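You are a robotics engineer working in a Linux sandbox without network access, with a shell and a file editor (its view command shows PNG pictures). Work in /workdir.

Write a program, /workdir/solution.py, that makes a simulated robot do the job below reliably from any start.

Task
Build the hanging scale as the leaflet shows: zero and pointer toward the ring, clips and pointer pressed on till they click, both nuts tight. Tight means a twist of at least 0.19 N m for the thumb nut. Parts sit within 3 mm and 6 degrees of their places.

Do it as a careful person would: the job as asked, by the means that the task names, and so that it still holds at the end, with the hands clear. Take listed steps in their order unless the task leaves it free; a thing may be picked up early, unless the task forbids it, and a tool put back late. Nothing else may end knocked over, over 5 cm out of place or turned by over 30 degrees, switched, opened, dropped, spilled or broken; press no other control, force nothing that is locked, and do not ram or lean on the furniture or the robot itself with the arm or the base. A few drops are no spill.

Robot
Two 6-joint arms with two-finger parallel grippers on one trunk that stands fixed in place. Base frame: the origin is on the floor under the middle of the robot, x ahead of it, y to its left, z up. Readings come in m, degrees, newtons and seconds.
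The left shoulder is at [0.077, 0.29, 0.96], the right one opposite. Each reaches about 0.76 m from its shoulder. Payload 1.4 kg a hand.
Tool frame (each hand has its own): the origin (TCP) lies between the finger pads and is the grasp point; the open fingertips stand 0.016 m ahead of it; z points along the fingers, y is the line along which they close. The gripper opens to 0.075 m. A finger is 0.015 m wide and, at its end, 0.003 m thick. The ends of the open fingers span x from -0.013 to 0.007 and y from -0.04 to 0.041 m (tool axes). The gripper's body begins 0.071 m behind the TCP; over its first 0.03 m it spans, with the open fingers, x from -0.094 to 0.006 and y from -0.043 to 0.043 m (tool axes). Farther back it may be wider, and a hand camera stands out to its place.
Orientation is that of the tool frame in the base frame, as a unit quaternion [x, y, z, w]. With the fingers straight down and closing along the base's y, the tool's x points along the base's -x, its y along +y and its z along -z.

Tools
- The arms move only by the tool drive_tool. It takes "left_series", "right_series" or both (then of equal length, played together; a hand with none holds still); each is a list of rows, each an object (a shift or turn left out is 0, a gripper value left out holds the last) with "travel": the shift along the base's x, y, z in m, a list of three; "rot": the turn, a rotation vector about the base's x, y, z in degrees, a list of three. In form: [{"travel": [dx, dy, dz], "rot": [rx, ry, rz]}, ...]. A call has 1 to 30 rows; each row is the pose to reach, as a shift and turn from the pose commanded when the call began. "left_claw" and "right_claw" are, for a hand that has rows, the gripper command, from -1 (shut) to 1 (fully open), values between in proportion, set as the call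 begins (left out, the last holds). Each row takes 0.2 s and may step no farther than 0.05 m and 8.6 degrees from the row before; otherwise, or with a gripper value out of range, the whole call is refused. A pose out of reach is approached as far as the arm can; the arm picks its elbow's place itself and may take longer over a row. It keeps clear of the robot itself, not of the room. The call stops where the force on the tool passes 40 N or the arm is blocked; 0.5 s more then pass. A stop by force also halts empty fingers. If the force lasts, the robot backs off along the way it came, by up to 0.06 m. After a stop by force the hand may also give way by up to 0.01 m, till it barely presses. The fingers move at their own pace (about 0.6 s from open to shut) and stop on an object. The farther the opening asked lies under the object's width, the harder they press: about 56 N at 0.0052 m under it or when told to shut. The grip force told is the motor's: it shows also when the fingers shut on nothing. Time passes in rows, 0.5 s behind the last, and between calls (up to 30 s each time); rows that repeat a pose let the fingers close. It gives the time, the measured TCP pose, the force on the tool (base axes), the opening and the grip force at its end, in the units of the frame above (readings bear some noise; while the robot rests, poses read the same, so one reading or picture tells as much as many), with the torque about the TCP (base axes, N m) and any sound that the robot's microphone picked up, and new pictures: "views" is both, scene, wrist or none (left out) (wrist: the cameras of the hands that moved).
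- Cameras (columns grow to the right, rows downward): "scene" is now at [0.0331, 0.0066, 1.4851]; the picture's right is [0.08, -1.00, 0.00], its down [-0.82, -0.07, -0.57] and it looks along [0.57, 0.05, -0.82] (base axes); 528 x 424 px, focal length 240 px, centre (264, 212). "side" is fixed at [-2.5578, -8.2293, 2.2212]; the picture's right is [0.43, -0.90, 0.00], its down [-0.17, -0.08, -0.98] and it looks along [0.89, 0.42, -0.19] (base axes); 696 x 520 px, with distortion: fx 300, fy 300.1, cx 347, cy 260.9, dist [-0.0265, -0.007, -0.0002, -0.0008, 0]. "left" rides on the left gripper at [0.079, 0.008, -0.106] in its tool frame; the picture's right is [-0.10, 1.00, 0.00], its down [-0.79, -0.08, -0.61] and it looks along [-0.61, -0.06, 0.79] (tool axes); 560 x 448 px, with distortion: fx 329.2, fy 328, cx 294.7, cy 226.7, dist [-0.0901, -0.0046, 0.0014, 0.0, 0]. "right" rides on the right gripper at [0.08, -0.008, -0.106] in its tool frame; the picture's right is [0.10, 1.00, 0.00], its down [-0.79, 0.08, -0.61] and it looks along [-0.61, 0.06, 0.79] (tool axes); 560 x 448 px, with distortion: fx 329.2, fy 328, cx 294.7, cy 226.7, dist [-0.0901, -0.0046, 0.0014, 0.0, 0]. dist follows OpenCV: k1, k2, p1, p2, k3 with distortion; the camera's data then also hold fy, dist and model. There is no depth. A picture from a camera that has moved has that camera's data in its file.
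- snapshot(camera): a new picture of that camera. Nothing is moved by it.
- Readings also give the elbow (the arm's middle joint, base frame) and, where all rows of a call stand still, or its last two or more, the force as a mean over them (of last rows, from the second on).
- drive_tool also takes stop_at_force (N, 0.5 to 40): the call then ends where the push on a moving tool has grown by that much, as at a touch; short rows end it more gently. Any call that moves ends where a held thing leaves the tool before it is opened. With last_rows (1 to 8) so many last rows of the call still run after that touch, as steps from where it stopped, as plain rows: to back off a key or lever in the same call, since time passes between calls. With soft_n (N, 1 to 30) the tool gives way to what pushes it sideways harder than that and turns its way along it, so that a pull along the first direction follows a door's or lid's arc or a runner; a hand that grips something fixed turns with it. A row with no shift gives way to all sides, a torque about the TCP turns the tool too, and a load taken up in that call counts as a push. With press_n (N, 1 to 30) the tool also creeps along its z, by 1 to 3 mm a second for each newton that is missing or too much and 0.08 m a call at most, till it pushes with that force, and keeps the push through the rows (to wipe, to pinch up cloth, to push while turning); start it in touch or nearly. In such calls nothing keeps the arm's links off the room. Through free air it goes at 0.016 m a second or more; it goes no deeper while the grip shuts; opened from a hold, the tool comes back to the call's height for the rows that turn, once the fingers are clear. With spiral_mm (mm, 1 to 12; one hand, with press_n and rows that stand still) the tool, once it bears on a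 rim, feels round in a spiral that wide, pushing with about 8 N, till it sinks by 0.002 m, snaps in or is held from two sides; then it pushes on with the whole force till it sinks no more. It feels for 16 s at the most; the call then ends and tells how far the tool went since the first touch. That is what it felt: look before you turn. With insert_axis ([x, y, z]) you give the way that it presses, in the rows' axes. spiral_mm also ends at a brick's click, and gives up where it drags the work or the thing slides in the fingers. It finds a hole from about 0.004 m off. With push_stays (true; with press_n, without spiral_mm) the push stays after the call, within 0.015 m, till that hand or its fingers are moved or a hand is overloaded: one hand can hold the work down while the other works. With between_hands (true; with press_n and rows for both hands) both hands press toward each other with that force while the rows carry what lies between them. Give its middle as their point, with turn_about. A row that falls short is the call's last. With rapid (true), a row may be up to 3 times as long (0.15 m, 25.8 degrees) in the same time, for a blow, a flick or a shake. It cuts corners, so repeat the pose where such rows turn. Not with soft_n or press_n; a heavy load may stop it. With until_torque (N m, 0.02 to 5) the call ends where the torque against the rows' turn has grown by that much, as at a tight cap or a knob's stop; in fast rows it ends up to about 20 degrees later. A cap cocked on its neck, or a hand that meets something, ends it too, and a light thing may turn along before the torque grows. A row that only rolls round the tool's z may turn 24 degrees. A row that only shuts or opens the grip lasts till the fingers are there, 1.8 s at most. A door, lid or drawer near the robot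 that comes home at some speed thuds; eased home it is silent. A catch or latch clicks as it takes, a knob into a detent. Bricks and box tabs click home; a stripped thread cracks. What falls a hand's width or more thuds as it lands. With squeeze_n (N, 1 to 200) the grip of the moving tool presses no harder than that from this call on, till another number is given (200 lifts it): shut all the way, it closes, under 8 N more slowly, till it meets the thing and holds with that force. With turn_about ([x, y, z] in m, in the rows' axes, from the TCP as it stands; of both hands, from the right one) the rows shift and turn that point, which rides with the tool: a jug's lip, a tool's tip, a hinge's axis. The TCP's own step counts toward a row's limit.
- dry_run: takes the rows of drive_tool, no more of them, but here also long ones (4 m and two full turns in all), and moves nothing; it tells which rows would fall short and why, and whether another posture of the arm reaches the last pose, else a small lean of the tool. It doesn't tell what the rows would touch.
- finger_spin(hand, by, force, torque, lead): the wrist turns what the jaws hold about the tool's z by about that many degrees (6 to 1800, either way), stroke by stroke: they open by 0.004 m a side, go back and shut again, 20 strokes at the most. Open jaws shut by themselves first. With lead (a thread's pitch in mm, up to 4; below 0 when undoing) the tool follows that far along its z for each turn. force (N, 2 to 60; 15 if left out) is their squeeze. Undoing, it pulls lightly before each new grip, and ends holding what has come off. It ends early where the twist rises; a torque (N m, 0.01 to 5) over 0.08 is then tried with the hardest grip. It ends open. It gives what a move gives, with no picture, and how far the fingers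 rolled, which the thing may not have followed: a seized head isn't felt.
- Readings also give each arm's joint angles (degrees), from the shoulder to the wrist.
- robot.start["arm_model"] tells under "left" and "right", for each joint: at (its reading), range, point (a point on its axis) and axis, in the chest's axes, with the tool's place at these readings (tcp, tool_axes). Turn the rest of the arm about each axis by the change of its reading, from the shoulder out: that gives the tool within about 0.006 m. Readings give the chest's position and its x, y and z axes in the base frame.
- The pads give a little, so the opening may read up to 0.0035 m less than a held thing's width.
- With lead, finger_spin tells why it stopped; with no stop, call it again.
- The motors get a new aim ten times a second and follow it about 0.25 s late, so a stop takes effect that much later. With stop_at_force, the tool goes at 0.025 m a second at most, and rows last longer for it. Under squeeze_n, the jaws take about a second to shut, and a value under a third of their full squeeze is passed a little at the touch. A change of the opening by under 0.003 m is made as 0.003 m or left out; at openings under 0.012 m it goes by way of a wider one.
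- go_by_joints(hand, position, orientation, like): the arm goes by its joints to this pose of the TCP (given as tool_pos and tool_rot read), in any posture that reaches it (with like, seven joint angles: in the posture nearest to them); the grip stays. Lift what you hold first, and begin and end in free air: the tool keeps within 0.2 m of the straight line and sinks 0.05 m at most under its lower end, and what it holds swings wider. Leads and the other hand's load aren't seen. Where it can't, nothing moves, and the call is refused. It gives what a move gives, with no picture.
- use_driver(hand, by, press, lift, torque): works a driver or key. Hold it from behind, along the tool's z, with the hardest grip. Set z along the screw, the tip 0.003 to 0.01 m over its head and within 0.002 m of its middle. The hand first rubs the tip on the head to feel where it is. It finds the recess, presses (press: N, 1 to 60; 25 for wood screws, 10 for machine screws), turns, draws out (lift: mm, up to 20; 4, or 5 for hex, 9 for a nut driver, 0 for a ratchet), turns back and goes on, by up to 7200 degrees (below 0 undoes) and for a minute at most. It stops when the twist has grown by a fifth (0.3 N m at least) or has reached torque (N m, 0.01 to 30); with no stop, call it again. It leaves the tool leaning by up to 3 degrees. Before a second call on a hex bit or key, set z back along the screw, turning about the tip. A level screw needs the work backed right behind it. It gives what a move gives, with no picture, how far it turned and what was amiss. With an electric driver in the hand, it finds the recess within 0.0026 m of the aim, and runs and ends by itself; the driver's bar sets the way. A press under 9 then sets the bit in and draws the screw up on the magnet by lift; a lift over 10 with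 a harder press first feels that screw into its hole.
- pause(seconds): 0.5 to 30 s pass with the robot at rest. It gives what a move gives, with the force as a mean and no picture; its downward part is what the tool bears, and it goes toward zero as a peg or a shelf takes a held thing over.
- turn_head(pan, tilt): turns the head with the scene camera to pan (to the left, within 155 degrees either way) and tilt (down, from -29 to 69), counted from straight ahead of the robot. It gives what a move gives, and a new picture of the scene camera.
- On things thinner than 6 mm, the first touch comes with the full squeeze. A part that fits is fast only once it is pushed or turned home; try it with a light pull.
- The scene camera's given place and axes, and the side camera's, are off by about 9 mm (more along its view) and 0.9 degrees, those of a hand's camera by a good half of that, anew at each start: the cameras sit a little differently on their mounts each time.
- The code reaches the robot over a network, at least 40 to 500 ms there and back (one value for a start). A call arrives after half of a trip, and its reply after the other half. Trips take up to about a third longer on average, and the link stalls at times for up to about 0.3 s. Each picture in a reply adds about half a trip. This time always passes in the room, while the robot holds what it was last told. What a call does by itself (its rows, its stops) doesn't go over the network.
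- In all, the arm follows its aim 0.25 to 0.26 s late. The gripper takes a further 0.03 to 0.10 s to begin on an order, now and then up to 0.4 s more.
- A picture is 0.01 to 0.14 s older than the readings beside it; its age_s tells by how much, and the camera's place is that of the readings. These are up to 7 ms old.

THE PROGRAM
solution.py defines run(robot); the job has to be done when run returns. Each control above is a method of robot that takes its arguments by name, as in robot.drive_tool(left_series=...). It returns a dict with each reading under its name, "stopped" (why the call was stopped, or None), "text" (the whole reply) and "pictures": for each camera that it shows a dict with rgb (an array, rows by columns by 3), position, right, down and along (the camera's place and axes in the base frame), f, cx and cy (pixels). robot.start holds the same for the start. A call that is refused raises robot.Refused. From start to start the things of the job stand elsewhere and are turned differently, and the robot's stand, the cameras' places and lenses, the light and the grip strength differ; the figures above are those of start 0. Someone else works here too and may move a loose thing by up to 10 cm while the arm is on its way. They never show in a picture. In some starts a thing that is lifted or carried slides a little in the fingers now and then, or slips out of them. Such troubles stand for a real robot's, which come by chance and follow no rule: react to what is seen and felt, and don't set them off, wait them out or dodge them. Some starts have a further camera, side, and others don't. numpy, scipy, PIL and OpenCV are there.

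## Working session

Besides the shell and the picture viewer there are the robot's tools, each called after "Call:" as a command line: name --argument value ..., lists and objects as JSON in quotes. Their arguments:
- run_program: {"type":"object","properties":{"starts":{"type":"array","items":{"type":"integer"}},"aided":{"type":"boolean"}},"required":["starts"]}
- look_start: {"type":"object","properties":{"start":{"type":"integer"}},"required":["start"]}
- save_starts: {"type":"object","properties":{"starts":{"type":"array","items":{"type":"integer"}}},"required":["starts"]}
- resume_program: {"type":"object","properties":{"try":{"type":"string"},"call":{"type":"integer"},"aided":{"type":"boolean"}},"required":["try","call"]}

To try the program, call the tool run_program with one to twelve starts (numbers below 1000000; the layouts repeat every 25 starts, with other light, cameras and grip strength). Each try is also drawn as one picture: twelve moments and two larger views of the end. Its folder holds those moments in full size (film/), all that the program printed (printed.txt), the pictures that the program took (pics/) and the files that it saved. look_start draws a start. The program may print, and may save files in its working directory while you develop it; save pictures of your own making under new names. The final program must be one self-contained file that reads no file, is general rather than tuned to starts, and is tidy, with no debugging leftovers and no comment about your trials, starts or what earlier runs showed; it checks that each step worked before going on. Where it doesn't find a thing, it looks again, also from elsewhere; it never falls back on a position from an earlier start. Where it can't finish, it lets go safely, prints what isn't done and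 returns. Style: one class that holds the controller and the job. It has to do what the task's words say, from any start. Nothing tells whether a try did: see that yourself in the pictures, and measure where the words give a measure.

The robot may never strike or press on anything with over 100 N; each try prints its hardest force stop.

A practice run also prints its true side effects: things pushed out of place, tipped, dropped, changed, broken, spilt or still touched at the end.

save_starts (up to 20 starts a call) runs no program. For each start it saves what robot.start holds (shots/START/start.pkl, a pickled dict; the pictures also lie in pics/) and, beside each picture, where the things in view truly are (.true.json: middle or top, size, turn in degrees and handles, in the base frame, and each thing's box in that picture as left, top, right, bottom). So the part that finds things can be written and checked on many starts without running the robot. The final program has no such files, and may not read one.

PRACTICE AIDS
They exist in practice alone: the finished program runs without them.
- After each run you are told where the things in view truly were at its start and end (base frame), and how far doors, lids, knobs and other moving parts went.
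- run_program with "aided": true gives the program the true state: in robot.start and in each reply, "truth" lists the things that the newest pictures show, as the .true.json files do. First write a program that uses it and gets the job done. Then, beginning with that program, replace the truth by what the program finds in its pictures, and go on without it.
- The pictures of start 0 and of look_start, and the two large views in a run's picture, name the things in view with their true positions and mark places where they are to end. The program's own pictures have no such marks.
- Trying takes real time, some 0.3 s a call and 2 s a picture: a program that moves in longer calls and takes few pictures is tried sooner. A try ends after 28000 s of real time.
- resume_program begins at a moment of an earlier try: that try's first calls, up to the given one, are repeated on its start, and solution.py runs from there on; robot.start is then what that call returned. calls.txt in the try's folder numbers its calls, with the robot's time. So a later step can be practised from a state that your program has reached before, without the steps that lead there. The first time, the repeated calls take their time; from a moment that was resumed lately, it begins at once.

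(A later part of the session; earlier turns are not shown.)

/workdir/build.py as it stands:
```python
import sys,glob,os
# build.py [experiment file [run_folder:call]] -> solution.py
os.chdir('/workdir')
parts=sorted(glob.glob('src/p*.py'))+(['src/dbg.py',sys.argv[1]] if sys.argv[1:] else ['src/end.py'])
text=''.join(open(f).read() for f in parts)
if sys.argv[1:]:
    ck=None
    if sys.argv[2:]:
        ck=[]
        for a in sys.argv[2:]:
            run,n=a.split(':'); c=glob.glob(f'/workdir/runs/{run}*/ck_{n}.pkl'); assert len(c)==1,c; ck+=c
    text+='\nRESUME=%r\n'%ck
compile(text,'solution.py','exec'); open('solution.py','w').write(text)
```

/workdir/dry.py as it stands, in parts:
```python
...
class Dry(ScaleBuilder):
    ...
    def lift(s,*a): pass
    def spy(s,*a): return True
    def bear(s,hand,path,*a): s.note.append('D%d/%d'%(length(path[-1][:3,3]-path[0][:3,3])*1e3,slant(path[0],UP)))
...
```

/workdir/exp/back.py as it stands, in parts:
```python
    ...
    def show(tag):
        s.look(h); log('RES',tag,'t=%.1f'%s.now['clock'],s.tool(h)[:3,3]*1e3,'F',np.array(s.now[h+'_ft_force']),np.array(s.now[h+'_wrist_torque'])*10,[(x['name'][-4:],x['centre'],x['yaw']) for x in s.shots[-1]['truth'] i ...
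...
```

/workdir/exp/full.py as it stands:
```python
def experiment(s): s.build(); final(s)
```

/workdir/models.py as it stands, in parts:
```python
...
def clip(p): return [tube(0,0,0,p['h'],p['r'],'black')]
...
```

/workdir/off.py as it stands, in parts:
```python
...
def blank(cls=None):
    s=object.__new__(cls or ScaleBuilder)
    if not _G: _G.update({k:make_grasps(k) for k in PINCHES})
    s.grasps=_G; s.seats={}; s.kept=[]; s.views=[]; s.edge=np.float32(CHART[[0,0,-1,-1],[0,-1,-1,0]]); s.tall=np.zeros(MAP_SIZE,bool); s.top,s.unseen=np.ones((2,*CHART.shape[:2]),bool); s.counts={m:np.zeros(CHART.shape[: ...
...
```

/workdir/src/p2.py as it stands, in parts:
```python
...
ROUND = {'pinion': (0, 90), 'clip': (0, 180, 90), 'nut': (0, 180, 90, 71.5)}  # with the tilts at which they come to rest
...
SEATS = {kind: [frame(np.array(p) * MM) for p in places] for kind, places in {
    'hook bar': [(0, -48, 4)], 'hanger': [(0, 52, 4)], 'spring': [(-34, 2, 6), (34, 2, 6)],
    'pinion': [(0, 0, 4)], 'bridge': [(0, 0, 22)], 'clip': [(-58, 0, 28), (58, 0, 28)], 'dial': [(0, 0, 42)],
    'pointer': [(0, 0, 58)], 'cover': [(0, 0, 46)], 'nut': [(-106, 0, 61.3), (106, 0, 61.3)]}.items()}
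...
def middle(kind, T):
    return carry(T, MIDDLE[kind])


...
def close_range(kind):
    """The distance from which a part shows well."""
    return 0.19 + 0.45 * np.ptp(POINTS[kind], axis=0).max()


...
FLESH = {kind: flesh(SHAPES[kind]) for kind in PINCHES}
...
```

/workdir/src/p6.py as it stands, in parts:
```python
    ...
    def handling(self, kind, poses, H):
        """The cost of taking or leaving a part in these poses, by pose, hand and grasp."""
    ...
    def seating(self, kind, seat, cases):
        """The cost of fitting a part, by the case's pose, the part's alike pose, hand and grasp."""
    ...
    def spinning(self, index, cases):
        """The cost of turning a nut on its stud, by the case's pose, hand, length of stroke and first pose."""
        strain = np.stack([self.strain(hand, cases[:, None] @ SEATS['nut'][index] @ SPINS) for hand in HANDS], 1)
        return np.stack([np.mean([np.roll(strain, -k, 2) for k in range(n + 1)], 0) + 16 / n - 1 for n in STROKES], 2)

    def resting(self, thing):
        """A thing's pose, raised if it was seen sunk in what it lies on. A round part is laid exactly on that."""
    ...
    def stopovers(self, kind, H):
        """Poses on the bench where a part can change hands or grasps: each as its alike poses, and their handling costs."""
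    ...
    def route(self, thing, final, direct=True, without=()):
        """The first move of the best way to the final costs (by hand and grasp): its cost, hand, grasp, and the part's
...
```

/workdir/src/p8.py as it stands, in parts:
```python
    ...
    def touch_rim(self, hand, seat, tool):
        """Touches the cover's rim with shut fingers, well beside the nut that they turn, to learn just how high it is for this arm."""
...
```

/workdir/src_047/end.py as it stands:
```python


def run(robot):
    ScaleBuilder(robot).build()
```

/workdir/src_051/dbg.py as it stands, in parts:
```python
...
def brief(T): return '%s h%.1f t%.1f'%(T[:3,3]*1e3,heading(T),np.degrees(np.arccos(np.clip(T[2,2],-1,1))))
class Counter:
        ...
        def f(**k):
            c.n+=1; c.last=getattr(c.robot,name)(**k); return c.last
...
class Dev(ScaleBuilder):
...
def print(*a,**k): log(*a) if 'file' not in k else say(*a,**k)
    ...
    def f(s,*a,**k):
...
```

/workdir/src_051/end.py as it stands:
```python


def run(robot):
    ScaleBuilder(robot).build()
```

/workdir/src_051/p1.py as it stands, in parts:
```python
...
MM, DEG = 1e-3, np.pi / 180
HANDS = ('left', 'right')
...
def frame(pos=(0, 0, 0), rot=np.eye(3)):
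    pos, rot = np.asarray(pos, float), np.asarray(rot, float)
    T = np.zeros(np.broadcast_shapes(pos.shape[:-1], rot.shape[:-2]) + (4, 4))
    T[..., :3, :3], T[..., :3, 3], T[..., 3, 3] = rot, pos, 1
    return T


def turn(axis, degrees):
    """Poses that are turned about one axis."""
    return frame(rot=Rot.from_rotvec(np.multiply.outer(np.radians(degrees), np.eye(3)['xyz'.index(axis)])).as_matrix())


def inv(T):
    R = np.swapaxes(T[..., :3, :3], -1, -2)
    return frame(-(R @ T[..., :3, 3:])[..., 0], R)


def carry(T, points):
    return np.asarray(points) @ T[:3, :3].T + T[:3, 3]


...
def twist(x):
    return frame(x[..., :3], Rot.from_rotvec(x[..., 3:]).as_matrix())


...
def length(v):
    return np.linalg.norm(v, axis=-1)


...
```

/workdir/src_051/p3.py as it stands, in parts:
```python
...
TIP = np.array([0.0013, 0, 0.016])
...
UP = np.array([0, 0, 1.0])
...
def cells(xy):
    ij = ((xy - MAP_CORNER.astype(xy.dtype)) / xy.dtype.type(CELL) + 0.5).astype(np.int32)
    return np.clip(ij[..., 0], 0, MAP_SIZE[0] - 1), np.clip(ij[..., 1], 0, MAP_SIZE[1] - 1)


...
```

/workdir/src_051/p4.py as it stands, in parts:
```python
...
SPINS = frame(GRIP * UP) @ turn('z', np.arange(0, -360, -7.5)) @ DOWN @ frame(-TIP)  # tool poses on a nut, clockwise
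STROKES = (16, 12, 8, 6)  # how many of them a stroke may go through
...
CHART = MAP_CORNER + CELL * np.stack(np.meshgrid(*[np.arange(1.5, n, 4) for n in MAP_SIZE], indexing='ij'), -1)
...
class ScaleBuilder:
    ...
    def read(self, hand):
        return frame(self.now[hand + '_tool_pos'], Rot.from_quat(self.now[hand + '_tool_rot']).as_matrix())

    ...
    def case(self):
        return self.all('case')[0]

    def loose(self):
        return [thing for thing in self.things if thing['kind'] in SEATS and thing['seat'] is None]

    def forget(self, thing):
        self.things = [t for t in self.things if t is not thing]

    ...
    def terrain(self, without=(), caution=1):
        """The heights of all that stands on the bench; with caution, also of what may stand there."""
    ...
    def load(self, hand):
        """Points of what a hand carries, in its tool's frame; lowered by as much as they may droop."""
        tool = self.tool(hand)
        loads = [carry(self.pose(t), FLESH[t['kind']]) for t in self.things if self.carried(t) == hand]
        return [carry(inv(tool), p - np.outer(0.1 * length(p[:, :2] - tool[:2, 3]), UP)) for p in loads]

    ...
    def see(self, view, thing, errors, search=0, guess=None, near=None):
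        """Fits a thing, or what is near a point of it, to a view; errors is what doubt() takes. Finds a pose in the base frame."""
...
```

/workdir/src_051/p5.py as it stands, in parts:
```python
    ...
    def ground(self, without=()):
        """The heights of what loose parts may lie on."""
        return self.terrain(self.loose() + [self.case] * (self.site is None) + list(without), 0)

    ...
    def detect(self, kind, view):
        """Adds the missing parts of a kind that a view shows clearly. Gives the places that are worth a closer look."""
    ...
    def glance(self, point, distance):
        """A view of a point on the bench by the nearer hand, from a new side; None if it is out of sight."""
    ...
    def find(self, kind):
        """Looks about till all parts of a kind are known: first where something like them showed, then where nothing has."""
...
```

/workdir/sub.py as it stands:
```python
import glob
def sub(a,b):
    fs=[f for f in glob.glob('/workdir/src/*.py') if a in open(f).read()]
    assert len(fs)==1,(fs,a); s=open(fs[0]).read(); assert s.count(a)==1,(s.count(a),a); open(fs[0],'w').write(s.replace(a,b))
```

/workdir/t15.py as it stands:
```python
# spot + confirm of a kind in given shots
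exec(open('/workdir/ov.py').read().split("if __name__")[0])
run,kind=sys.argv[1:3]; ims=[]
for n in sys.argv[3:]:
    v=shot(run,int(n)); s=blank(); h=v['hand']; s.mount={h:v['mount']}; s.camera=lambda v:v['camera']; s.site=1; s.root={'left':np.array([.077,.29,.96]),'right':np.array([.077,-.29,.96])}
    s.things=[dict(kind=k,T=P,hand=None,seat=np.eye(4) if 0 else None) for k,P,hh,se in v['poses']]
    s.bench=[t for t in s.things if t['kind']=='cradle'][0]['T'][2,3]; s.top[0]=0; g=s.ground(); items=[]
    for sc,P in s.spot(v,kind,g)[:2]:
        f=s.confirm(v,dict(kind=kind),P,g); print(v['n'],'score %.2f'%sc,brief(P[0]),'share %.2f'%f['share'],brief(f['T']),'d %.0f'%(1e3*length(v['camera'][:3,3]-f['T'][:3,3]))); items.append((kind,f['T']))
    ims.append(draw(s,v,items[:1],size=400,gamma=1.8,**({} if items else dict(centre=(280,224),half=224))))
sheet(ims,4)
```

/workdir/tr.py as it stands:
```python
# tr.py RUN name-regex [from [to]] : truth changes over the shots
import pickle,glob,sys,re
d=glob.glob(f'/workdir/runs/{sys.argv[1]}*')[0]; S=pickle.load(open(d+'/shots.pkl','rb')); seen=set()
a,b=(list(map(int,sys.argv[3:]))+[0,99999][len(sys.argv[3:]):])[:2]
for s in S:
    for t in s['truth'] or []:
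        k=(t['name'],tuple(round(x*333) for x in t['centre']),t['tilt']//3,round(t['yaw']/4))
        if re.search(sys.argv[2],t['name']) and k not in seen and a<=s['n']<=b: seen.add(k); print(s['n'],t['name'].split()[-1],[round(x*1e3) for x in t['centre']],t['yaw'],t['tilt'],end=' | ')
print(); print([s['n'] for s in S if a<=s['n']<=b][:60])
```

View /workdir/v/a.png

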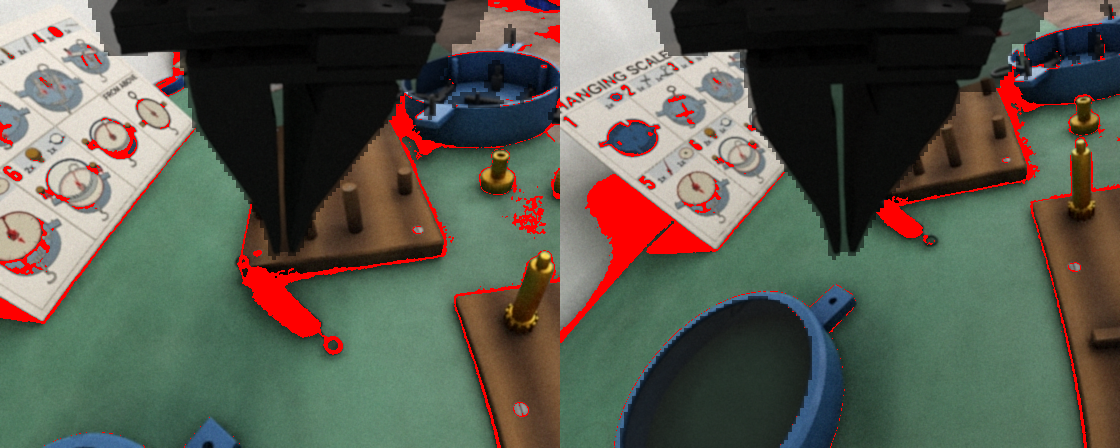

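```bash
cd /workdir && head -22 src/p1.py && python - <<'EOF'
from sub import sub
sub('''def alike(kind, T):''','''def propped(kind, T, ground):
    """The pose in which a part would lean on what lies under it."""
    p = carry(T, FLESH[kind])
    arms, lack = np.c_[np.ones(len(p)), (p - p.mean(0))[:, :2]], ground[cells(p[:, :2])] - p[:, 2]
    rise, dx, dy = linprog((1, 0, 0), -arms, -lack, bounds=[(-1, 1), (-0.6, 0.6), (-0.6, 0.6)]).x
    lean = np.array([dy, -dx, 0]) @ T[:3, :3] * (1, kind != 'spring', 0)
    return frame(p.mean(0) + rise * UP, T[:3, :3]) @ twist(np.r_[0, 0, 0, lean]) @ frame(-FLESH[kind].mean(0))


def alike(kind, T):''')
sub('''            fits.append(self.see(view, thing, (4, 2, 1.5, 5) if np.ptp(heights) < MM or kind == 'board' else (5, 5, 12, 8), 6, T))
''','''            even = np.ptp(heights) < MM or kind == 'board'
            fits.append(self.see(view, thing, (4, 2, 1.5, 5) if even else (5, 5, 12, 8), 6, T))
            if not even and kind not in ROUND and fits[-1]['share'] < 0.8:
                fits.append(self.see(view, thing, (6, 3, 4, 8), 12, propped(kind, T, ground)))
''')
sub("if score > 0.62 and near","if score > 0.5 and near")
sub("score + found['share'] > 1.4","score + found['share'] > 1.38")
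sub("import least_squares","import least_squares, linprog")
EOF
python t15.py 053_start125 spring 345 357 2>&1 | grep -v Warn;  python t15.py 052_start125 spring 368 372 387 392 405 416 2>&1 | grep -v Warn
```

```text
"""Builds the hanging scale: finds the parts with the hand cameras, then fits them in the leaflet's order."""
import cv2
import numpy as np
from scipy.linalg import block_diag
from scipy.optimize import least_squares
from scipy.spatial import ConvexHull
from scipy.spatial.transform import Rotation as Rot

MM, DEG = 1e-3, np.pi / 180
HANDS = ('left', 'right')


# ---------------------------------------------------------------- poses

def frame(pos=(0, 0, 0), rot=np.eye(3)):
    pos, rot = np.asarray(pos, float), np.asarray(rot, float)
    T = np.zeros(np.broadcast_shapes(pos.shape[:-1], rot.shape[:-2]) + (4, 4))
    T[..., :3, :3], T[..., :3, 3], T[..., 3, 3] = rot, pos, 1
    return T


def turn(axis, degrees):
345 score 0.54 [617.6 261.9 741.3] h45.0 t0.0 share 0.72 [617.3 260.1 746.4] h43.4 t9.7 d 253
345 score 0.52 [912.3 248.5 741.3] h75.0 t0.0 share 0.47 [911.8 248.6 741. ] h70.5 t0.2 d 437
357 score 0.54 [614.  262.8 741.3] h37.5 t0.0 share 0.75 [613.8 261.4 741.3] h40.6 t3.6 d 327
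357 score 0.49 [478.   47.9 741.3] h15.0 t0.0 share 0.53 [477.6  46.2 776. ] h14.9 t20.1 d 494
368 score 0.71 [616.6 286.2 741.3] h15.0 t0.0 share 0.76 [615.7 283.4 739.1] h12.9 t3.7 d 253
368 score 0.58 [930.1 245.4 741.3] h82.5 t0.0 share 0.29 [928.3 247.8 739.9] h83.9 t0.4 d 451
372 score 0.70 [616.6 285.6 741.3] h15.0 t0.0 share 0.75 [616.5 283.7 739.3] h13.9 t3.8 d 248
372 score 0.42 [475.8  58.1 741.3] h15.0 t0.0 share 0.00 [474.7  62.2 786.9] h15.0 t42.1 d 379
387 score 0.69 [611.  285.5 741.3] h15.0 t0.0 share 0.68 [615.1 282.3 740.5] h15.0 t1.7 d 245
392 score 0.75 [609.9 284.  741.3] h7.5 t0.0 share 0.65 [609.3 282.4 745.7] h6.2 t9.5 d 239
392 score 0.44 [474.3  61.  741.3] h15.0 t0.0 share 0.46 [473.   59.1 745.3] h13.9 t2.1 d 396
405 score 0.68 [611.  285.1 741.3] h7.5 t0.0 share 0.75 [610.9 282.3 739.3] h4.6 t6.1 d 262
416 score 0.74 [557.7 278.6 741.3] h7.5 t0.0 share 0.79 [557.  277.1 744.9] h7.1 t9.0 d 257
```

```bash
cd /workdir && python - <<'EOF'
from sub import sub
sub("def detect(self, kind, view):","def detect(self, kind, view, expected):")
sub("score + found['share'] > 1.38","score + found['share'] > (1.2 if length(place - expected) < 0.04 else 1.4)")
sub("def find(self, kind):","def find(self, kind, expected=np.zeros(3)):")
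sub("self.detect(kind, view) if view","self.detect(kind, view, expected) if view")
sub('''        self.forget(thing)
        self.unseen |= length(CHART - middle(kind, thing['T'])[:2]) < 0.13
        self.glance(middle(kind, thing['T']), close_range(kind))
        self.find(kind)
''','''        place = middle(kind, thing['T'])
        self.forget(thing)
        self.unseen |= length(CHART - place[:2]) < 0.13
        self.glance(place, close_range(kind))
        self.find(kind, place)
''')
EOF
grep CHECK runs/051_start122/log.txt | tail -2; cat >> off.py <<'EOF'
def restore(run,n,cls=None):
    d=pickle.load(open(glob.glob(f'/workdir/runs/{run}*/ck_{n}.pkl')[0],'rb')); s=blank(cls); s.__dict__.update(d['state']); return s
EOF
python - <<'EOF'
exec(open('/workdir/off.py').read())
n=max(int(f.split('_')[-1][:-4]) for f in glob.glob('runs/051_start122/ck_*'))
s=restore('051_start122',n); t=[t for t in s.loose() if t['kind']=='nut'][0]; print(brief(s.case['T']))
final=s.seating('nut',1,s.case['T'][None])[0].min(0); print(final.min())
for xy in((.357,-.193),(.40,-.25),(.45,-.3),(.55,-.3),(.45,.3),(.65,-.3)):
    t['T']=frame((*xy,s.bench+.033))@turn('x',180); t['misses']=0; H=s.terrain([t]); P=alike('nut',s.resting(t)); c=s.handling('nut',P,H).min(0)
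    G=s.grasps['nut']['tool']; pit=np.degrees(np.arctan2(G[:,0,2],-G[:,2,2]))
    print(xy,[ '%.0f:%.0f'%(p,x) for p,x in zip(pit,c.min(0)) if np.isfinite(x)]); r=s.route(t,final); print('   ',r[:3],r[4] is not None and brief(r[4]))
EOF
```

```text
CHECKPOINT cap ('cover', 0) 671 t=1093
CHECKPOINT tighten ('nut', 0) 822 t=1382
[394.6  23.1 741.3] h-117.8 t0.2
0.467921
(0.357, -0.193) ['-180:2', '-180:2', '-180:2', '-180:2', '-180:3', '-180:3', '-180:4', '180:2', '180:2', '180:2', '180:2']
    (np.float64(inf), 'left', np.int64(0)) False
(0.4, -0.25) ['-180:2', '-180:2', '-180:2', '-180:2', '-180:3', '-180:3', '-180:4', '180:2', '180:2', '180:2', '180:2']
    (np.float64(inf), 'left', np.int64(0)) False
(0.45, -0.3) ['-180:2', '-180:2', '-180:2', '-180:2', '-180:3', '-180:3', '-180:4', '180:2', '180:2', '180:2', '180:2']
    (np.float64(inf), 'left', np.int64(0)) False
(0.55, -0.3) ['-180:2', '-180:2', '-180:2', '-180:2', '-180:3', '-180:3', '-180:4', '180:2', '180:2', '180:2', '180:2']
    (np.float64(inf), 'left', np.int64(0)) False
(0.45, 0.3) ['-180:2', '-180:2', '-180:2', '-180:2', '-180:3', '-180:3', '-180:4', '180:2', '180:2', '180:2', '180:2']
    (np.float64(inf), 'left', np.int64(0)) False
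(0.65, -0.3) ['-180:4', '-180:3', '-180:4', '180:4']
    (np.float64(inf), 'left', np.int64(0)) False
```

```bash
cd /workdir && python - <<'EOF'
exec(open('/workdir/off.py').read())
s=restore('051_start122',822); t=[t for t in s.loose() if t['kind']=='nut'][0]
final=s.seating('nut',1,s.case['T'][None])[0].min(0)
pit=np.tile(np.arange(-180,180,7.5),2); show=lambda c:' '.join('%.0f%s:%.0f'%(p,'ab'[i//48],x) for i,(p,x) in enumerate(zip(pit,c)) if np.isfinite(x))
t['T']=frame((.45,-.3,s.bench+.033))@turn('x',180); t['misses']=0; H=s.terrain([t]); P=alike('nut',s.resting(t)); print('take',show(s.handling('nut',P,H).min((0,1))))
stops=s.stopovers('nut',H)
for tilt in (0,180,90,72):
    c=[c.min((0,1)) for P,c in stops if abs(np.degrees(np.arccos(P[0][2,2].clip(-1,1)))-tilt)<2]; print(tilt,len(c),show(np.min(c,0)))
print('final',show(final.min(0)))
EOF
```

```text
take -180b:2 -172b:2 -165b:2 -158b:2 -150b:3 -142b:3 -135b:4 150b:2 158b:2 165b:2 172b:2
0 14 -45a:3 -38a:1 -30a:1 -22a:0 -15a:0 -8a:0 0a:0 8a:0 15a:0 22a:0 30a:0 38a:1 45a:1 52a:3 60a:5 -45b:3 -38b:3 -30b:3 -22b:2 -15b:2 -8b:2 0b:2 8b:2 15b:2 22b:2 30b:2 38b:2 45b:3 52b:4 60b:7
180 14 -180a:0 -180b:2 -172b:2 -165b:2 -158b:2 -150b:3 -142b:3 -135b:4 150b:2 158b:2 165b:2 172b:2
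90 168 -128a:3 -120a:1 -112a:1 -105a:1 -98a:1 -90a:1 -82a:1 -75a:1 -68a:1 -60a:1 -52a:2 -45a:3 -38a:4 52a:2 60a:0 68a:0 75a:0 82a:0 90a:0 98a:0 105a:0 112a:0 120a:0 128a:1 135a:1 142a:3 -128b:3 -120b:3 -112b:3 -105b:3 -98b:3 -90b:3 -82b:3 -75b:3 -68b:3 -60b:3 -52b:3 -45b:4 -38b:5 52b:2 60b:2 68b:2 75b:2 82b:2 90b:2 98b:2 105b:2 112b:2 120b:2 128b:2 135b:3 142b:4
72 168 -105a:1 -98a:1 -90a:1 -82a:1 -75a:1 -68a:1 -60a:1 -52a:1 -45a:1 -38a:2 -30a:2 -22a:2 38a:0 45a:0 52a:0 60a:0 68a:0 75a:0 82a:0 90a:0 98a:0 105a:0 112a:1 120a:2 -105b:3 -98b:3 -90b:3 -82b:3 -75b:3 -68b:3 -60b:3 -52b:3 -45b:3 -38b:3 -30b:4 -22b:3 38b:2 45b:2 52b:2 60b:2 68b:2 75b:2 82b:2 90b:2 98b:2 105b:2 112b:3 120b:3 128b:6
final -38a:4 -30a:3 -22a:1 -15a:0 -8a:1 0a:2 8a:6 15a:14 22a:27 30a:44 38a:66 -38b:5 -30b:4 -22b:2 -15b:2 -8b:2 0b:3 8b:7 15b:16 22b:29 30b:46 38b:67
```

```bash
cd /workdir && python - <<'EOF'
from sub import sub
sub("(0, 0, 27, 0, 25.4, 3, 3)]","(0, 0, 25.5, 0, 25.4, 3, 3)]")
EOF
python - <<'EOF'
exec(open('/workdir/off.py').read())
s=restore('051_start122',822); t=[t for t in s.loose() if t['kind']=='nut'][0]
final=s.seating('nut',1,s.case['T'][None])[0].min(0)
pit=np.tile(np.arange(-180,180,7.5),2); show=lambda c:' '.join('%.0f%s:%.0f'%(p,'ab'[i//48],x) for i,(p,x) in enumerate(zip(pit,c)) if np.isfinite(x))
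for xy in((.357,-.193),(.45,-.3),(.62,-.3)):
  t['T']=frame((*xy,s.bench+.033))@turn('x',180); t['misses']=0; H=s.terrain([t]); P=alike('nut',s.resting(t)); print('take',show(s.handling('nut',P,H).min((0,1))))
  r=s.route(t,final); print('   ',r[:2],pit[r[2]],r[4] is not None and brief(r[4]))
EOF
grep -n -A8 "take nut" runs/051_start125/log.txt | cut -c1-150 | head -40; grep -B3 "take nut" runs/051_start125/log.txt | grep "<route"; python tr.py 051_start125 nut 0 200 | head -1 | cut -c1-700
```

```text
take -180b:2 -172b:2 -165b:2 -158b:2 -150b:2 -142b:3 -135b:4 -128b:5 142b:3 150b:2 158b:2 165b:2 172b:2
    (np.float64(17.827177047729492), 'right') 142.5 [ 438.2 -379.3  753.2] h0.0 t90.0
take -180b:2 -172b:2 -165b:2 -158b:2 -150b:2 -142b:3 -135b:4 -128b:5 142b:3 150b:2 158b:2 165b:2 172b:2
    (np.float64(17.827177047729492), 'right') 142.5 [ 438.2 -379.3  753.2] h0.0 t90.0
take -158b:2 -150b:2 -142b:3 -135b:4 -128b:5 142b:4 150b:3 158b:3 165b:4 172b:5
    (np.float64(18.662469724034164), 'right') 142.5 [ 438.2 -379.3  753.2] h0.0 t90.0
87:> take nut [call 105]
88-  see #108 r nut 0.89 107 [-2.6  1.2 -0.   0.1  0.1 -1. ]
89-  see #111 r nut 0.84 116 [-0.1  1.  -0.   0.1  0.1  0.1]
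90-  lower left 1.0 Fz 2.5
91-  grip w 24.8
92-  see #117 r nut 0.86 118 [0.2 0.5 0.1 0.  0.  0.2]
93-  see #117 r nut 0.84 117 [ 0.2  0.6 -0.2  0.   0.   0.2]
94-< take True
95-> put nut [call 117]
--
115:> take nut [call 136]
116-  see #138 l nut 0.69 113 [ 1.7 -1.7 -0.  -0.   0.   0. ]
117-  see #140 l nut 0.61 112 [ 0.6  1.3 -0.   0.1  0.1  0. ]
118-  lower left 0.5 Fz 1.8
119-  grip w 24.1
120-  see #146 l nut 0.58 102 [-0.2  0.   0.  -0.   0.   0. ]
121-  see #146 l nut 0.55 101 [-0.1  0.1  0.1  0.   0.   0. ]
122-< take True
123-> put nut [call 146]
<route 10.6 right 31 tilt 37 from [385.   42.2 753.8] h36.1 t90.0 to [426.2 156.2 741.3] h75.0 t0.0 cpu 0.7
<route 28.5 left 48 tilt 0 from [429.8  86.6 774.3] h178.6 t180.0 to [426.2 156.2 774.3] h0.0 t180.0 cpu 0.7
<route 28.5 left 48 tilt 0 from [429.8  86.6 774.3] h178.6 t180.0 to [378.3 180.3 774.3] h0.0 t180.0 cpu 0.7
2 nut [372, 186, 753] 129.0 90 | 2 nut [392, 29, 753] 124.0 90 | 117 nut [393, 30, 782] 30.0 90 | 119 nut [422, 157, 772] 164.0 1 | 125 nut [425, 156, 756] 164.0 0 | 134 nut [430, 86, 756] -168.0 180 | 146 nut [430, 86, 786] -168.0 180 | 148 nut [424, 158, 773] -2.0 179 | 154 nut [429, 158, 756] -2.0 180 | 
```

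```bash
cd /workdir && sed -i 's/def spy(s,\*a): return True/def spy(s,*a): return True\n    def look(s,h): pass/' dry.py && python - <<'EOF'
exec(open('/workdir/off.py').read())
s=restore('051_start122',822)
s.travel=lambda h,g,o=None:print('travel',brief(inv(s.case['T'])@g@frame(TIP))); s.look=lambda h:0; s.check_case=lambda *a:True; s.settle=lambda *a:0; s.press=lambda *a:0
for i in(0,1):
    seat=SEATS['nut'][i]; cost=s.spinning(i,s.case['T'][None])[0]; k,span,first=np.unravel_index(cost.argmin(),cost.shape); poses=seat@np.roll(SPINS,-first,0)[:STROKES[span]+1]
    s.touch_rim(HANDS[k],seat,poses[0])
EOF
python -m pyflakes --version 2>/dev/null; python build.py exp/full.py; cp -r src src_056
```

```text
travel [-69.3 -40.2 111. ] h104.8 t180.0
travel [ 69.3 -40.2 111. ] h-45.2 t180.0
```

Call:
run_program --starts '[128,129,130,131,132,133,134,135,136,142,144,147]' --aided true

```text
start 128: the program ran to its end; ended at 1203 s after 824 calls; force stops 0; side effects: none; picture: runs/056_start128/film.png
truly, at the start (base frame, m): ring hanger middle [0.482, -0.264, 0.748], turned 27.0 degrees; hook bar middle [0.753, -0.203, 0.748], turned -83.0 degrees; coil spring middle [0.465, 0.113, 0.746], turned -82.0 degrees; coil spring middle [0.453, -0.414, 0.746], turned 11.0 degrees; brass pinion middle [0.52, 0.195, 0.778], turned -90.0 degrees; bearing bridge middle [0.5, 0.339, 0.757], turned -75.0 degrees; scale dial middle [0.72, -0.37, 0.745], turned -96.0 degrees; glazed cover middle [0.705, 0.351, 0.755], turned 98.0 degrees; scale pointer middle [0.577, -0.473, 0.746], turned -40.0 degrees; push clip middle [0.429, 0.247, 0.746], turned 103.0 degrees; thumb nut middle [0.419, 0.356, 0.753], turned -55.0 degrees; push clip middle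 [0.446, 0.188, 0.754], turned 46.0 degrees; thumb nut middle [0.485, 0.507, 0.753], turned -104.0 degrees
truly, at the end (base frame, m): ring hanger middle [0.483, -0.023, 0.752], turned -151.0 degrees; hook bar middle [0.408, 0.111, 0.752], turned -151.0 degrees; coil spring middle [0.47, 0.072, 0.753], turned -150.0 degrees; coil spring middle [0.41, 0.04, 0.753], turned 30.0 degrees; brass pinion middle [0.438, 0.058, 0.774], turned 60.0 degrees; bearing bridge middle [0.438, 0.058, 0.765], turned -151.0 degrees; scale dial middle [0.438, 0.058, 0.787], turned -151.0 degrees; glazed cover middle [0.439, 0.058, 0.801], turned -151.0 degrees; scale pointer middle [0.449, 0.039, 0.803], turned -150.0 degrees; thumb nut middle [0.53, 0.11, 0.818], turned 90.0 degrees; thumb nut middle [0.485, 0.507, 0.753], turned -104.0 degrees
248 views, clock 1203 calls 824 cpu 103 MB 234

start 129: the program ran to its end; ended at 1672 s after 813 calls; force stops 0; side effects: none; picture: runs/056_start129/film.png
truly, at the start (base frame, m): ring hanger middle [0.418, -0.323, 0.748], turned -2.0 degrees; hook bar middle [0.71, -0.263, 0.748], turned -9.0 degrees; coil spring middle [0.404, -0.101, 0.746], turned -51.0 degrees; coil spring middle [0.429, -0.173, 0.746], turned -83.0 degrees; brass pinion middle [0.47, 0.195, 0.778], turned -90.0 degrees; bearing bridge middle [0.451, 0.287, 0.759], turned -91.0 degrees; scale dial middle [0.656, -0.489, 0.745], turned -146.0 degrees; glazed cover middle [0.739, 0.328, 0.755], turned 81.0 degrees; scale pointer middle [0.434, -0.474, 0.746], turned -3.0 degrees; push clip middle [0.456, 0.018, 0.746], turned -31.0 degrees; thumb nut middle [0.408, 0.066, 0.753], turned -104.0 degrees; thumb nut middle [0.411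, 0.006, 0.753], turned -111.0 degrees; scale case middle [0.575, 0.0, 0.791], turned -90.0 degrees
truly, at the end (base frame, m): ring hanger middle [0.492, -0.233, 0.752], turned -46.0 degrees; hook bar middle [0.382, -0.34, 0.752], turned -46.0 degrees; coil spring middle [0.403, -0.272, 0.753], turned -46.0 degrees; coil spring middle [0.451, -0.322, 0.753], turned -46.0 degrees; brass pinion middle [0.426, -0.298, 0.774], turned -150.0 degrees; bearing bridge middle [0.426, -0.298, 0.765], turned -45.0 degrees; scale dial middle [0.656, -0.489, 0.745], turned -146.0 degrees; glazed cover middle [0.739, 0.328, 0.755], turned 81.0 degrees; scale pointer middle [0.434, -0.474, 0.746], turned -3.0 degrees; push clip middle [0.386, -0.256, 0.774], turned -46.0 degrees; thumb nut middle [0.408, 0.066, 0.753], turned -104.0 degrees; push clip middle [0.739, 0.059, 0.746], turned 172.0 degrees; thumb nut middle [0.411, 0.006, 0.753], turned -111.0 degrees; scale case middle [0.426, -0.298, 0.773], turned -46.0 degrees
258 views, clock 1672 calls 813 cpu 106 MB 217

start 130: the program ran to its end; ended at 2417 s after 1300 calls; force stops 0; side effects: none; picture: runs/056_start130/film.png
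truly, at the start (base frame, m): ring hanger middle [0.492, -0.31, 0.748], turned -88.0 degrees; hook bar middle [0.732, -0.233, 0.748], turned -112.0 degrees; coil spring middle [0.472, -0.121, 0.746], turned 52.0 degrees; coil spring middle [0.521, -0.202, 0.746], turned -98.0 degrees; brass pinion middle [0.52, 0.195, 0.778], turned -90.0 degrees; bearing bridge middle [0.507, 0.345, 0.76], turned -89.0 degrees; scale dial middle [0.724, -0.463, 0.745], turned 54.0 degrees; glazed cover middle [0.711, 0.366, 0.755], turned 104.0 degrees; scale pointer middle [0.541, -0.474, 0.746], turned 106.0 degrees; push clip middle [0.483, 0.225, 0.754], turned 131.0 degrees; thumb nut middle [0.75, 0.072, 0.753], turned -46.0 degrees; push clip middle [0.468, 0.501, 0.746], turned -165.0 degrees; thumb nut middle [0.48, -0.017, 0.753], turned 128.0 degrees
truly, at the end (base frame, m): ring hanger middle [0.558, -0.251, 0.752], turned -80.0 degrees; hook bar middle [0.407, -0.278, 0.752], turned -80.0 degrees; scale dial middle [0.466, -0.267, 0.787], turned -79.0 degrees; glazed cover middle [0.467, -0.268, 0.801], turned 100.0 degrees; scale pointer middle [0.488, -0.263, 0.803], turned -79.0 degrees; thumb nut middle [0.778, 0.071, 0.751], turned 84.0 degrees; thumb nut middle [0.447, -0.163, 0.812], turned -154.0 degrees; scale case middle [0.467, -0.267, 0.773], turned -80.0 degrees
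387 views, clock 2417 calls 1300 cpu 142 MB 223

start 131: the program ran to its end; ended at 2585 s after 1603 calls; force stops 0; side effects: none; picture: runs/056_start131/film.png
truly, at the start (base frame, m): ring hanger middle [0.559, -0.208, 0.748], turned 122.0 degrees; hook bar middle [0.748, -0.181, 0.748], turned 43.0 degrees; coil spring middle [0.456, -0.06, 0.746], turned -53.0 degrees; coil spring middle [0.458, 0.089, 0.746], turned 84.0 degrees; brass pinion middle [0.52, 0.245, 0.778], turned -90.0 degrees; bearing bridge middle [0.52, 0.392, 0.76], turned -90.0 degrees; scale dial middle [0.739, -0.416, 0.745], turned -18.0 degrees; glazed cover middle [0.777, 0.4, 0.755], turned -160.0 degrees; scale pointer middle [0.487, -0.379, 0.746], turned -144.0 degrees; push clip middle [0.472, 0.322, 0.754], turned -58.0 degrees; thumb nut middle [0.46, 0.217, 0.754], turned -86.0 degrees; push clip middle [0.438, 0.154, 0.746], turned -180.0 degrees; thumb nut middle [0.48, 0.012, 0.753], turned -172.0 degrees; scale case middle [0.625, 0.05, 0.791], turned -90.0 degrees
truly, at the end (base frame, m): ring hanger middle [0.391, 0.121, 0.752], turned 28.0 degrees; hook bar middle [0.462, -0.015, 0.752], turned 28.0 degrees; scale dial middle [0.434, 0.039, 0.787], turned 27.0 degrees; glazed cover middle [0.434, 0.039, 0.801], turned -153.0 degrees; scale pointer middle [0.424, 0.058, 0.803], turned 27.0 degrees; thumb nut middle [0.528, 0.087, 0.812], turned -149.0 degrees; thumb nut middle [0.34, -0.01, 0.812], turned -19.0 degrees
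444 views, clock 2585 calls 1603 cpu 159 MB 219

start 132: the program ran to its end; ended at 1781 s after 1128 calls; force stops 0; side effects: none; picture: runs/056_start132/film.png
truly, at the start (base frame, m): ring hanger middle [0.508, -0.322, 0.748], turned -4.0 degrees; hook bar middle [0.677, -0.221, 0.748], turned -97.0 degrees; coil spring middle [0.462, -0.171, 0.746], turned 39.0 degrees; coil spring middle [0.451, -0.03, 0.746], turned 155.0 degrees; brass pinion middle [0.52, 0.195, 0.778], turned -90.0 degrees; bearing bridge middle [0.52, 0.342, 0.76], turned -90.0 degrees; scale dial middle [0.726, -0.42, 0.745], turned -158.0 degrees; glazed cover middle [0.753, 0.272, 0.755], turned -106.0 degrees; scale pointer middle [0.593, -0.447, 0.746], turned 178.0 degrees; push clip middle [0.503, 0.107, 0.746], turned 79.0 degrees; thumb nut middle [0.416, 0.373, 0.753], turned 52.0 degrees; push clip middle [0.571, 0.222, 0.746], turned 143.0 degrees; thumb nut middle [0.507, 0.453, 0.753], turned -1.0 degrees; scale case middle [0.625, 0.0, 0.791], turned -90.0 degrees
truly, at the end (base frame, m): hook bar middle [0.397, -0.265, 0.752], turned -96.0 degrees; brass pinion middle [0.457, -0.272, 0.774], turned 52.0 degrees; scale dial middle [0.457, -0.272, 0.787], turned -97.0 degrees; glazed cover middle [0.457, -0.273, 0.801], turned -96.0 degrees; scale pointer middle [0.479, -0.274, 0.803], turned -97.0 degrees; thumb nut middle [0.469, -0.166, 0.812], turned -123.0 degrees; thumb nut middle [0.446, -0.377, 0.812], turned -175.0 degrees; scale case middle [0.458, -0.272, 0.773], turned -96.0 degrees
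316 views, clock 1781 calls 1128 cpu 117 MB 215

start 133: the program ran to its end; ended at 2221 s after 1305 calls; force stops 0; side effects: none; picture: runs/056_start133/film.png
truly, at the start (base frame, m): ring hanger middle [0.47, -0.483, 0.748], turned -102.0 degrees; hook bar middle [0.637, -0.154, 0.748], turned -95.0 degrees; coil spring middle [0.464, -0.037, 0.746], turned 0.0 degrees; coil spring middle [0.47, -0.165, 0.746], turned -128.0 degrees; brass pinion middle [0.47, 0.245, 0.778], turned -90.0 degrees; bearing bridge middle [0.47, 0.392, 0.76], turned -90.0 degrees; scale dial middle [0.703, -0.355, 0.745], turned 143.0 degrees; glazed cover middle [0.745, 0.417, 0.755], turned -63.0 degrees; scale pointer middle [0.44, -0.353, 0.746], turned 125.0 degrees; push clip middle [0.47, 0.524, 0.746], turned -151.0 degrees; thumb nut middle [0.423, 0.216, 0.761], turned -106.0 degrees; push clip middle [0.422, 0.273, 0.754], turned -132.0 degrees; thumb nut middle [0.418, 0.412, 0.761], turned 151.0 degrees; scale case middle [0.575, 0.05, 0.791], turned -90.0 degrees
truly, at the end (base frame, m): ring hanger middle [0.421, -0.069, 0.752], turned -155.0 degrees; hook bar middle [0.356, 0.07, 0.752], turned -154.0 degrees; scale dial middle [0.382, 0.014, 0.787], turned -153.0 degrees; glazed cover middle [0.383, 0.015, 0.801], turned 26.0 degrees; scale pointer middle [0.392, -0.005, 0.803], turned -154.0 degrees; thumb nut middle [0.478, 0.06, 0.812], turned 7.0 degrees; thumb nut middle [0.287, -0.031, 0.812], turned 41.0 degrees
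351 views, clock 2221 calls 1305 cpu 140 MB 229

start 134: the program ran to its end; ended at 947 s after 453 calls; force stops 0; side effects: none; picture: runs/056_start134/film.png
truly, at the start (base frame, m): ring hanger middle [0.528, -0.372, 0.748], turned -17.0 degrees; hook bar middle [0.676, -0.2, 0.748], turned -92.0 degrees; coil spring middle [0.716, -0.007, 0.746], turned -160.0 degrees; coil spring middle [0.418, -0.062, 0.746], turned 85.0 degrees; brass pinion middle [0.47, 0.195, 0.778], turned -90.0 degrees; bearing bridge middle [0.436, 0.342, 0.751], turned -93.0 degrees; scale dial middle [0.707, -0.436, 0.745], turned -95.0 degrees; glazed cover middle [0.637, 0.371, 0.755], turned 72.0 degrees; scale pointer middle [0.541, -0.503, 0.746], turned 17.0 degrees; push clip middle [0.374, 0.394, 0.746], turned -132.0 degrees; thumb nut middle [0.478, 0.473, 0.753], turned -178.0 degrees; push clip middle [0.432, 0.509, 0.746], turned 166.0 degrees; thumb nut middle [0.394, 0.115, 0.753], turned -10.0 degrees; scale case middle [0.575, 0.0, 0.791], turned -90.0 degrees
truly, at the end (base frame, m): ring hanger middle [0.344, 0.07, 0.752], turned 30.0 degrees; hook bar middle [0.42, -0.063, 0.752], turned 29.0 degrees; coil spring middle [0.419, 0.009, 0.753], turned -151.0 degrees; coil spring middle [0.359, -0.024, 0.753], turned -150.0 degrees; brass pinion middle [0.39, -0.01, 0.774], turned 44.0 degrees; bearing bridge middle [0.436, 0.342, 0.751], turned -93.0 degrees; scale dial middle [0.707, -0.436, 0.745], turned -95.0 degrees; glazed cover middle [0.637, 0.371, 0.755], turned 72.0 degrees; scale pointer middle [0.541, -0.503, 0.746], turned 17.0 degrees; push clip middle [0.374, 0.394, 0.746], turned -132.0 degrees; thumb nut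 middle [0.478, 0.473, 0.753], turned -178.0 degrees; push clip middle [0.432, 0.509, 0.746], turned 166.0 degrees; thumb nut middle [0.394, 0.115, 0.753], turned -10.0 degrees
137 views, clock 947 calls 453 cpu 55 MB 217

start 135: the program ran to its end; ended at 2019 s after 1220 calls; force stops 0; side effects: none; picture: runs/056_start135/film.png
truly, at the start (base frame, m): ring hanger middle [0.48, -0.23, 0.748], turned -168.0 degrees; hook bar middle [0.618, -0.1, 0.748], turned -88.0 degrees; coil spring middle [0.429, -0.101, 0.746], turned -71.0 degrees; coil spring middle [0.443, 0.012, 0.746], turned 22.0 degrees; brass pinion middle [0.47, 0.295, 0.778], turned -90.0 degrees; bearing bridge middle [0.461, 0.386, 0.759], turned -85.0 degrees; scale dial middle [0.766, -0.333, 0.745], turned -18.0 degrees; glazed cover middle [0.689, 0.475, 0.755], turned -49.0 degrees; scale pointer middle [0.428, -0.372, 0.746], turned 173.0 degrees; push clip middle [0.408, 0.148, 0.746], turned -44.0 degrees; thumb nut middle [0.424, 0.196, 0.753], turned 159.0 degrees; push clip middle [0.402, 0.241, 0.746], turned -144.0 degrees; thumb nut middle [0.352, 0.317, 0.753], turned 150.0 degrees; scale case middle [0.575, 0.1, 0.791], turned -90.0 degrees
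truly, at the end (base frame, m): ring hanger middle [0.478, -0.067, 0.752], turned -124.0 degrees; hook bar middle [0.35, 0.018, 0.752], turned -124.0 degrees; brass pinion middle [0.401, -0.016, 0.774], turned -138.0 degrees; scale dial middle [0.4, -0.016, 0.787], turned -124.0 degrees; glazed cover middle [0.401, -0.016, 0.801], turned -123.0 degrees; scale pointer middle [0.419, -0.028, 0.803], turned -123.0 degrees; thumb nut middle [0.343, -0.105, 0.812], turned 0.0 degrees; thumb nut middle [0.459, 0.073, 0.812], turned -164.0 degrees
350 views, clock 2019 calls 1220 cpu 141 MB 251

start 136: the program ran to its end; ended at 2156 s after 1228 calls; force stops 0; side effects: none; picture: runs/056_start136/film.png
truly, at the start (base frame, m): ring hanger middle [0.402, -0.275, 0.748], turned 110.0 degrees; hook bar middle [0.567, -0.281, 0.748], turned -106.0 degrees; coil spring middle [0.401, -0.175, 0.746], turned -100.0 degrees; coil spring middle [0.435, -0.046, 0.746], turned -31.0 degrees; brass pinion middle [0.47, 0.145, 0.778], turned -90.0 degrees; bearing bridge middle [0.45, 0.243, 0.759], turned -95.0 degrees; scale dial middle [0.619, -0.462, 0.745], turned 19.0 degrees; glazed cover middle [0.693, 0.238, 0.755], turned -81.0 degrees; scale pointer middle [0.423, -0.523, 0.746], turned 45.0 degrees; push clip middle [0.555, 0.133, 0.746], turned 95.0 degrees; thumb nut middle [0.359, 0.002, 0.753], turned -63.0 degrees; push clip middle [0.446, 0.029, 0.746], turned -180.0 degrees; thumb nut middle [0.362, -0.111, 0.753], turned 123.0 degrees; scale case middle [0.575, -0.05, 0.791], turned -90.0 degrees
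truly, at the end (base frame, m): ring hanger middle [0.361, 0.111, 0.752], turned 21.0 degrees; hook bar middle [0.413, -0.033, 0.752], turned 20.0 degrees; scale dial middle [0.394, 0.023, 0.787], turned 21.0 degrees; glazed cover middle [0.392, 0.023, 0.801], turned 20.0 degrees; scale pointer middle [0.385, 0.044, 0.803], turned 20.0 degrees; thumb nut middle [0.293, -0.012, 0.812], turned -37.0 degrees; thumb nut middle [0.492, 0.06, 0.812], turned 121.0 degrees
334 views, clock 2155 calls 1228 cpu 130 MB 214

start 142: the program ran to its end; ended at 1896 s after 1200 calls; force stops 0; side effects: none; picture: runs/056_start142/film.png
truly, at the start (base frame, m): ring hanger middle [0.409, -0.204, 0.748], turned 131.0 degrees; hook bar middle [0.576, -0.144, 0.748], turned -77.0 degrees; coil spring middle [0.44, -0.021, 0.746], turned 108.0 degrees; coil spring middle [0.455, 0.105, 0.746], turned -138.0 degrees; brass pinion middle [0.47, 0.295, 0.778], turned -90.0 degrees; bearing bridge middle [0.468, 0.44, 0.76], turned -91.0 degrees; scale dial middle [0.64, -0.345, 0.745], turned 121.0 degrees; glazed cover middle [0.672, 0.464, 0.755], turned -176.0 degrees; scale pointer middle [0.502, -0.283, 0.746], turned -5.0 degrees; push clip middle [0.428, 0.393, 0.754], turned -13.0 degrees; thumb nut middle [0.66, 0.325, 0.753], turned 78.0 degrees; push clip middle [0.353, 0.383, 0.746], turned -123.0 degrees; thumb nut middle [0.417, 0.35, 0.764], turned -90.0 degrees; scale case middle [0.575, 0.1, 0.791], turned -90.0 degrees
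truly, at the end (base frame, m): hook bar middle [0.341, -0.023, 0.752], turned -98.0 degrees; scale dial middle [0.401, -0.032, 0.787], turned -99.0 degrees; glazed cover middle [0.401, -0.031, 0.801], turned 81.0 degrees; scale pointer middle [0.422, -0.036, 0.803], turned -99.0 degrees; thumb nut middle [0.384, -0.137, 0.812], turned 139.0 degrees; thumb nut middle [0.417, 0.073, 0.812], turned -141.0 degrees
345 views, clock 1896 calls 1200 cpu 130 MB 240

start 144: the program ran to its end; ended at 2137 s after 1150 calls; force stops 0; side effects: none; picture: runs/056_start144/film.png
truly, at the start (base frame, m): ring hanger middle [0.469, -0.278, 0.748], turned -33.0 degrees; hook bar middle [0.707, -0.191, 0.748], turned 1.0 degrees; coil spring middle [0.55, -0.144, 0.746], turned -71.0 degrees; coil spring middle [0.45, 0.136, 0.746], turned 175.0 degrees; brass pinion middle [0.52, 0.245, 0.778], turned -90.0 degrees; bearing bridge middle [0.52, 0.392, 0.76], turned -90.0 degrees; scale dial middle [0.658, -0.425, 0.745], turned 118.0 degrees; glazed cover middle [0.795, 0.398, 0.755], turned 55.0 degrees; scale pointer middle [0.469, -0.464, 0.746], turned 57.0 degrees; push clip middle [0.43, 0.324, 0.746], turned -14.0 degrees; thumb nut middle [0.501, 0.108, 0.753], turned -146.0 degrees; push clip middle [0.593, 0.468, 0.746], turned 152.0 degrees; thumb nut middle [0.468, 0.444, 0.761], turned -152.0 degrees
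truly, at the end (base frame, m): ring hanger middle [0.514, -0.22, 0.752], turned -73.0 degrees; hook bar middle [0.367, -0.265, 0.752], turned -73.0 degrees; brass pinion middle [0.425, -0.247, 0.774], turned -117.0 degrees; scale dial middle [0.425, -0.248, 0.787], turned -73.0 degrees; glazed cover middle [0.425, -0.246, 0.801], turned -73.0 degrees; scale pointer middle [0.446, -0.241, 0.803], turned -73.0 degrees; thumb nut middle [0.457, -0.348, 0.812], turned -126.0 degrees; thumb nut middle [0.394, -0.146, 0.812], turned -98.0 degrees; scale case middle [0.425, -0.247, 0.773], turned -73.0 degrees
317 views, clock 2136 calls 1150 cpu 135 MB 211

start 147: the program ran to its end; ended at 1798 s after 1133 calls; force stops 0; side effects: none; picture: runs/056_start147/film.png
truly, at the start (base frame, m): ring hanger middle [0.417, -0.38, 0.748], turned 133.0 degrees; hook bar middle [0.726, 0.162, 0.748], turned 175.0 degrees; coil spring middle [0.407, 0.199, 0.746], turned 146.0 degrees; coil spring middle [0.414, -0.094, 0.746], turned -3.0 degrees; brass pinion middle [0.47, 0.345, 0.778], turned -90.0 degrees; bearing bridge middle [0.462, 0.493, 0.76], turned -94.0 degrees; scale dial middle [0.689, -0.324, 0.745], turned -99.0 degrees; glazed cover middle [0.649, 0.516, 0.755], turned 108.0 degrees; scale pointer middle [0.735, -0.094, 0.746], turned -67.0 degrees; push clip middle [0.556, 0.323, 0.746], turned -138.0 degrees; thumb nut middle [0.432, 0.035, 0.753], turned 140.0 degrees; push clip middle [0.734, 0.294, 0.746], turned -125.0 degrees; thumb nut middle [0.402, 0.585, 0.754], turned 97.0 degrees; scale case middle [0.575, 0.15, 0.791], turned -90.0 degrees
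truly, at the end (base frame, m): ring hanger middle [0.478, -0.032, 0.752], turned -124.0 degrees; hook bar middle [0.352, 0.055, 0.752], turned -125.0 degrees; scale dial middle [0.402, 0.021, 0.787], turned -125.0 degrees; glazed cover middle [0.401, 0.02, 0.801], turned 55.0 degrees; scale pointer middle [0.419, 0.009, 0.803], turned -124.0 degrees; thumb nut middle [0.461, 0.108, 0.812], turned -166.0 degrees; thumb nut middle [0.341, -0.066, 0.812], turned 26.0 degrees
314 views, clock 1798 calls 1133 cpu 128 MB 247
```

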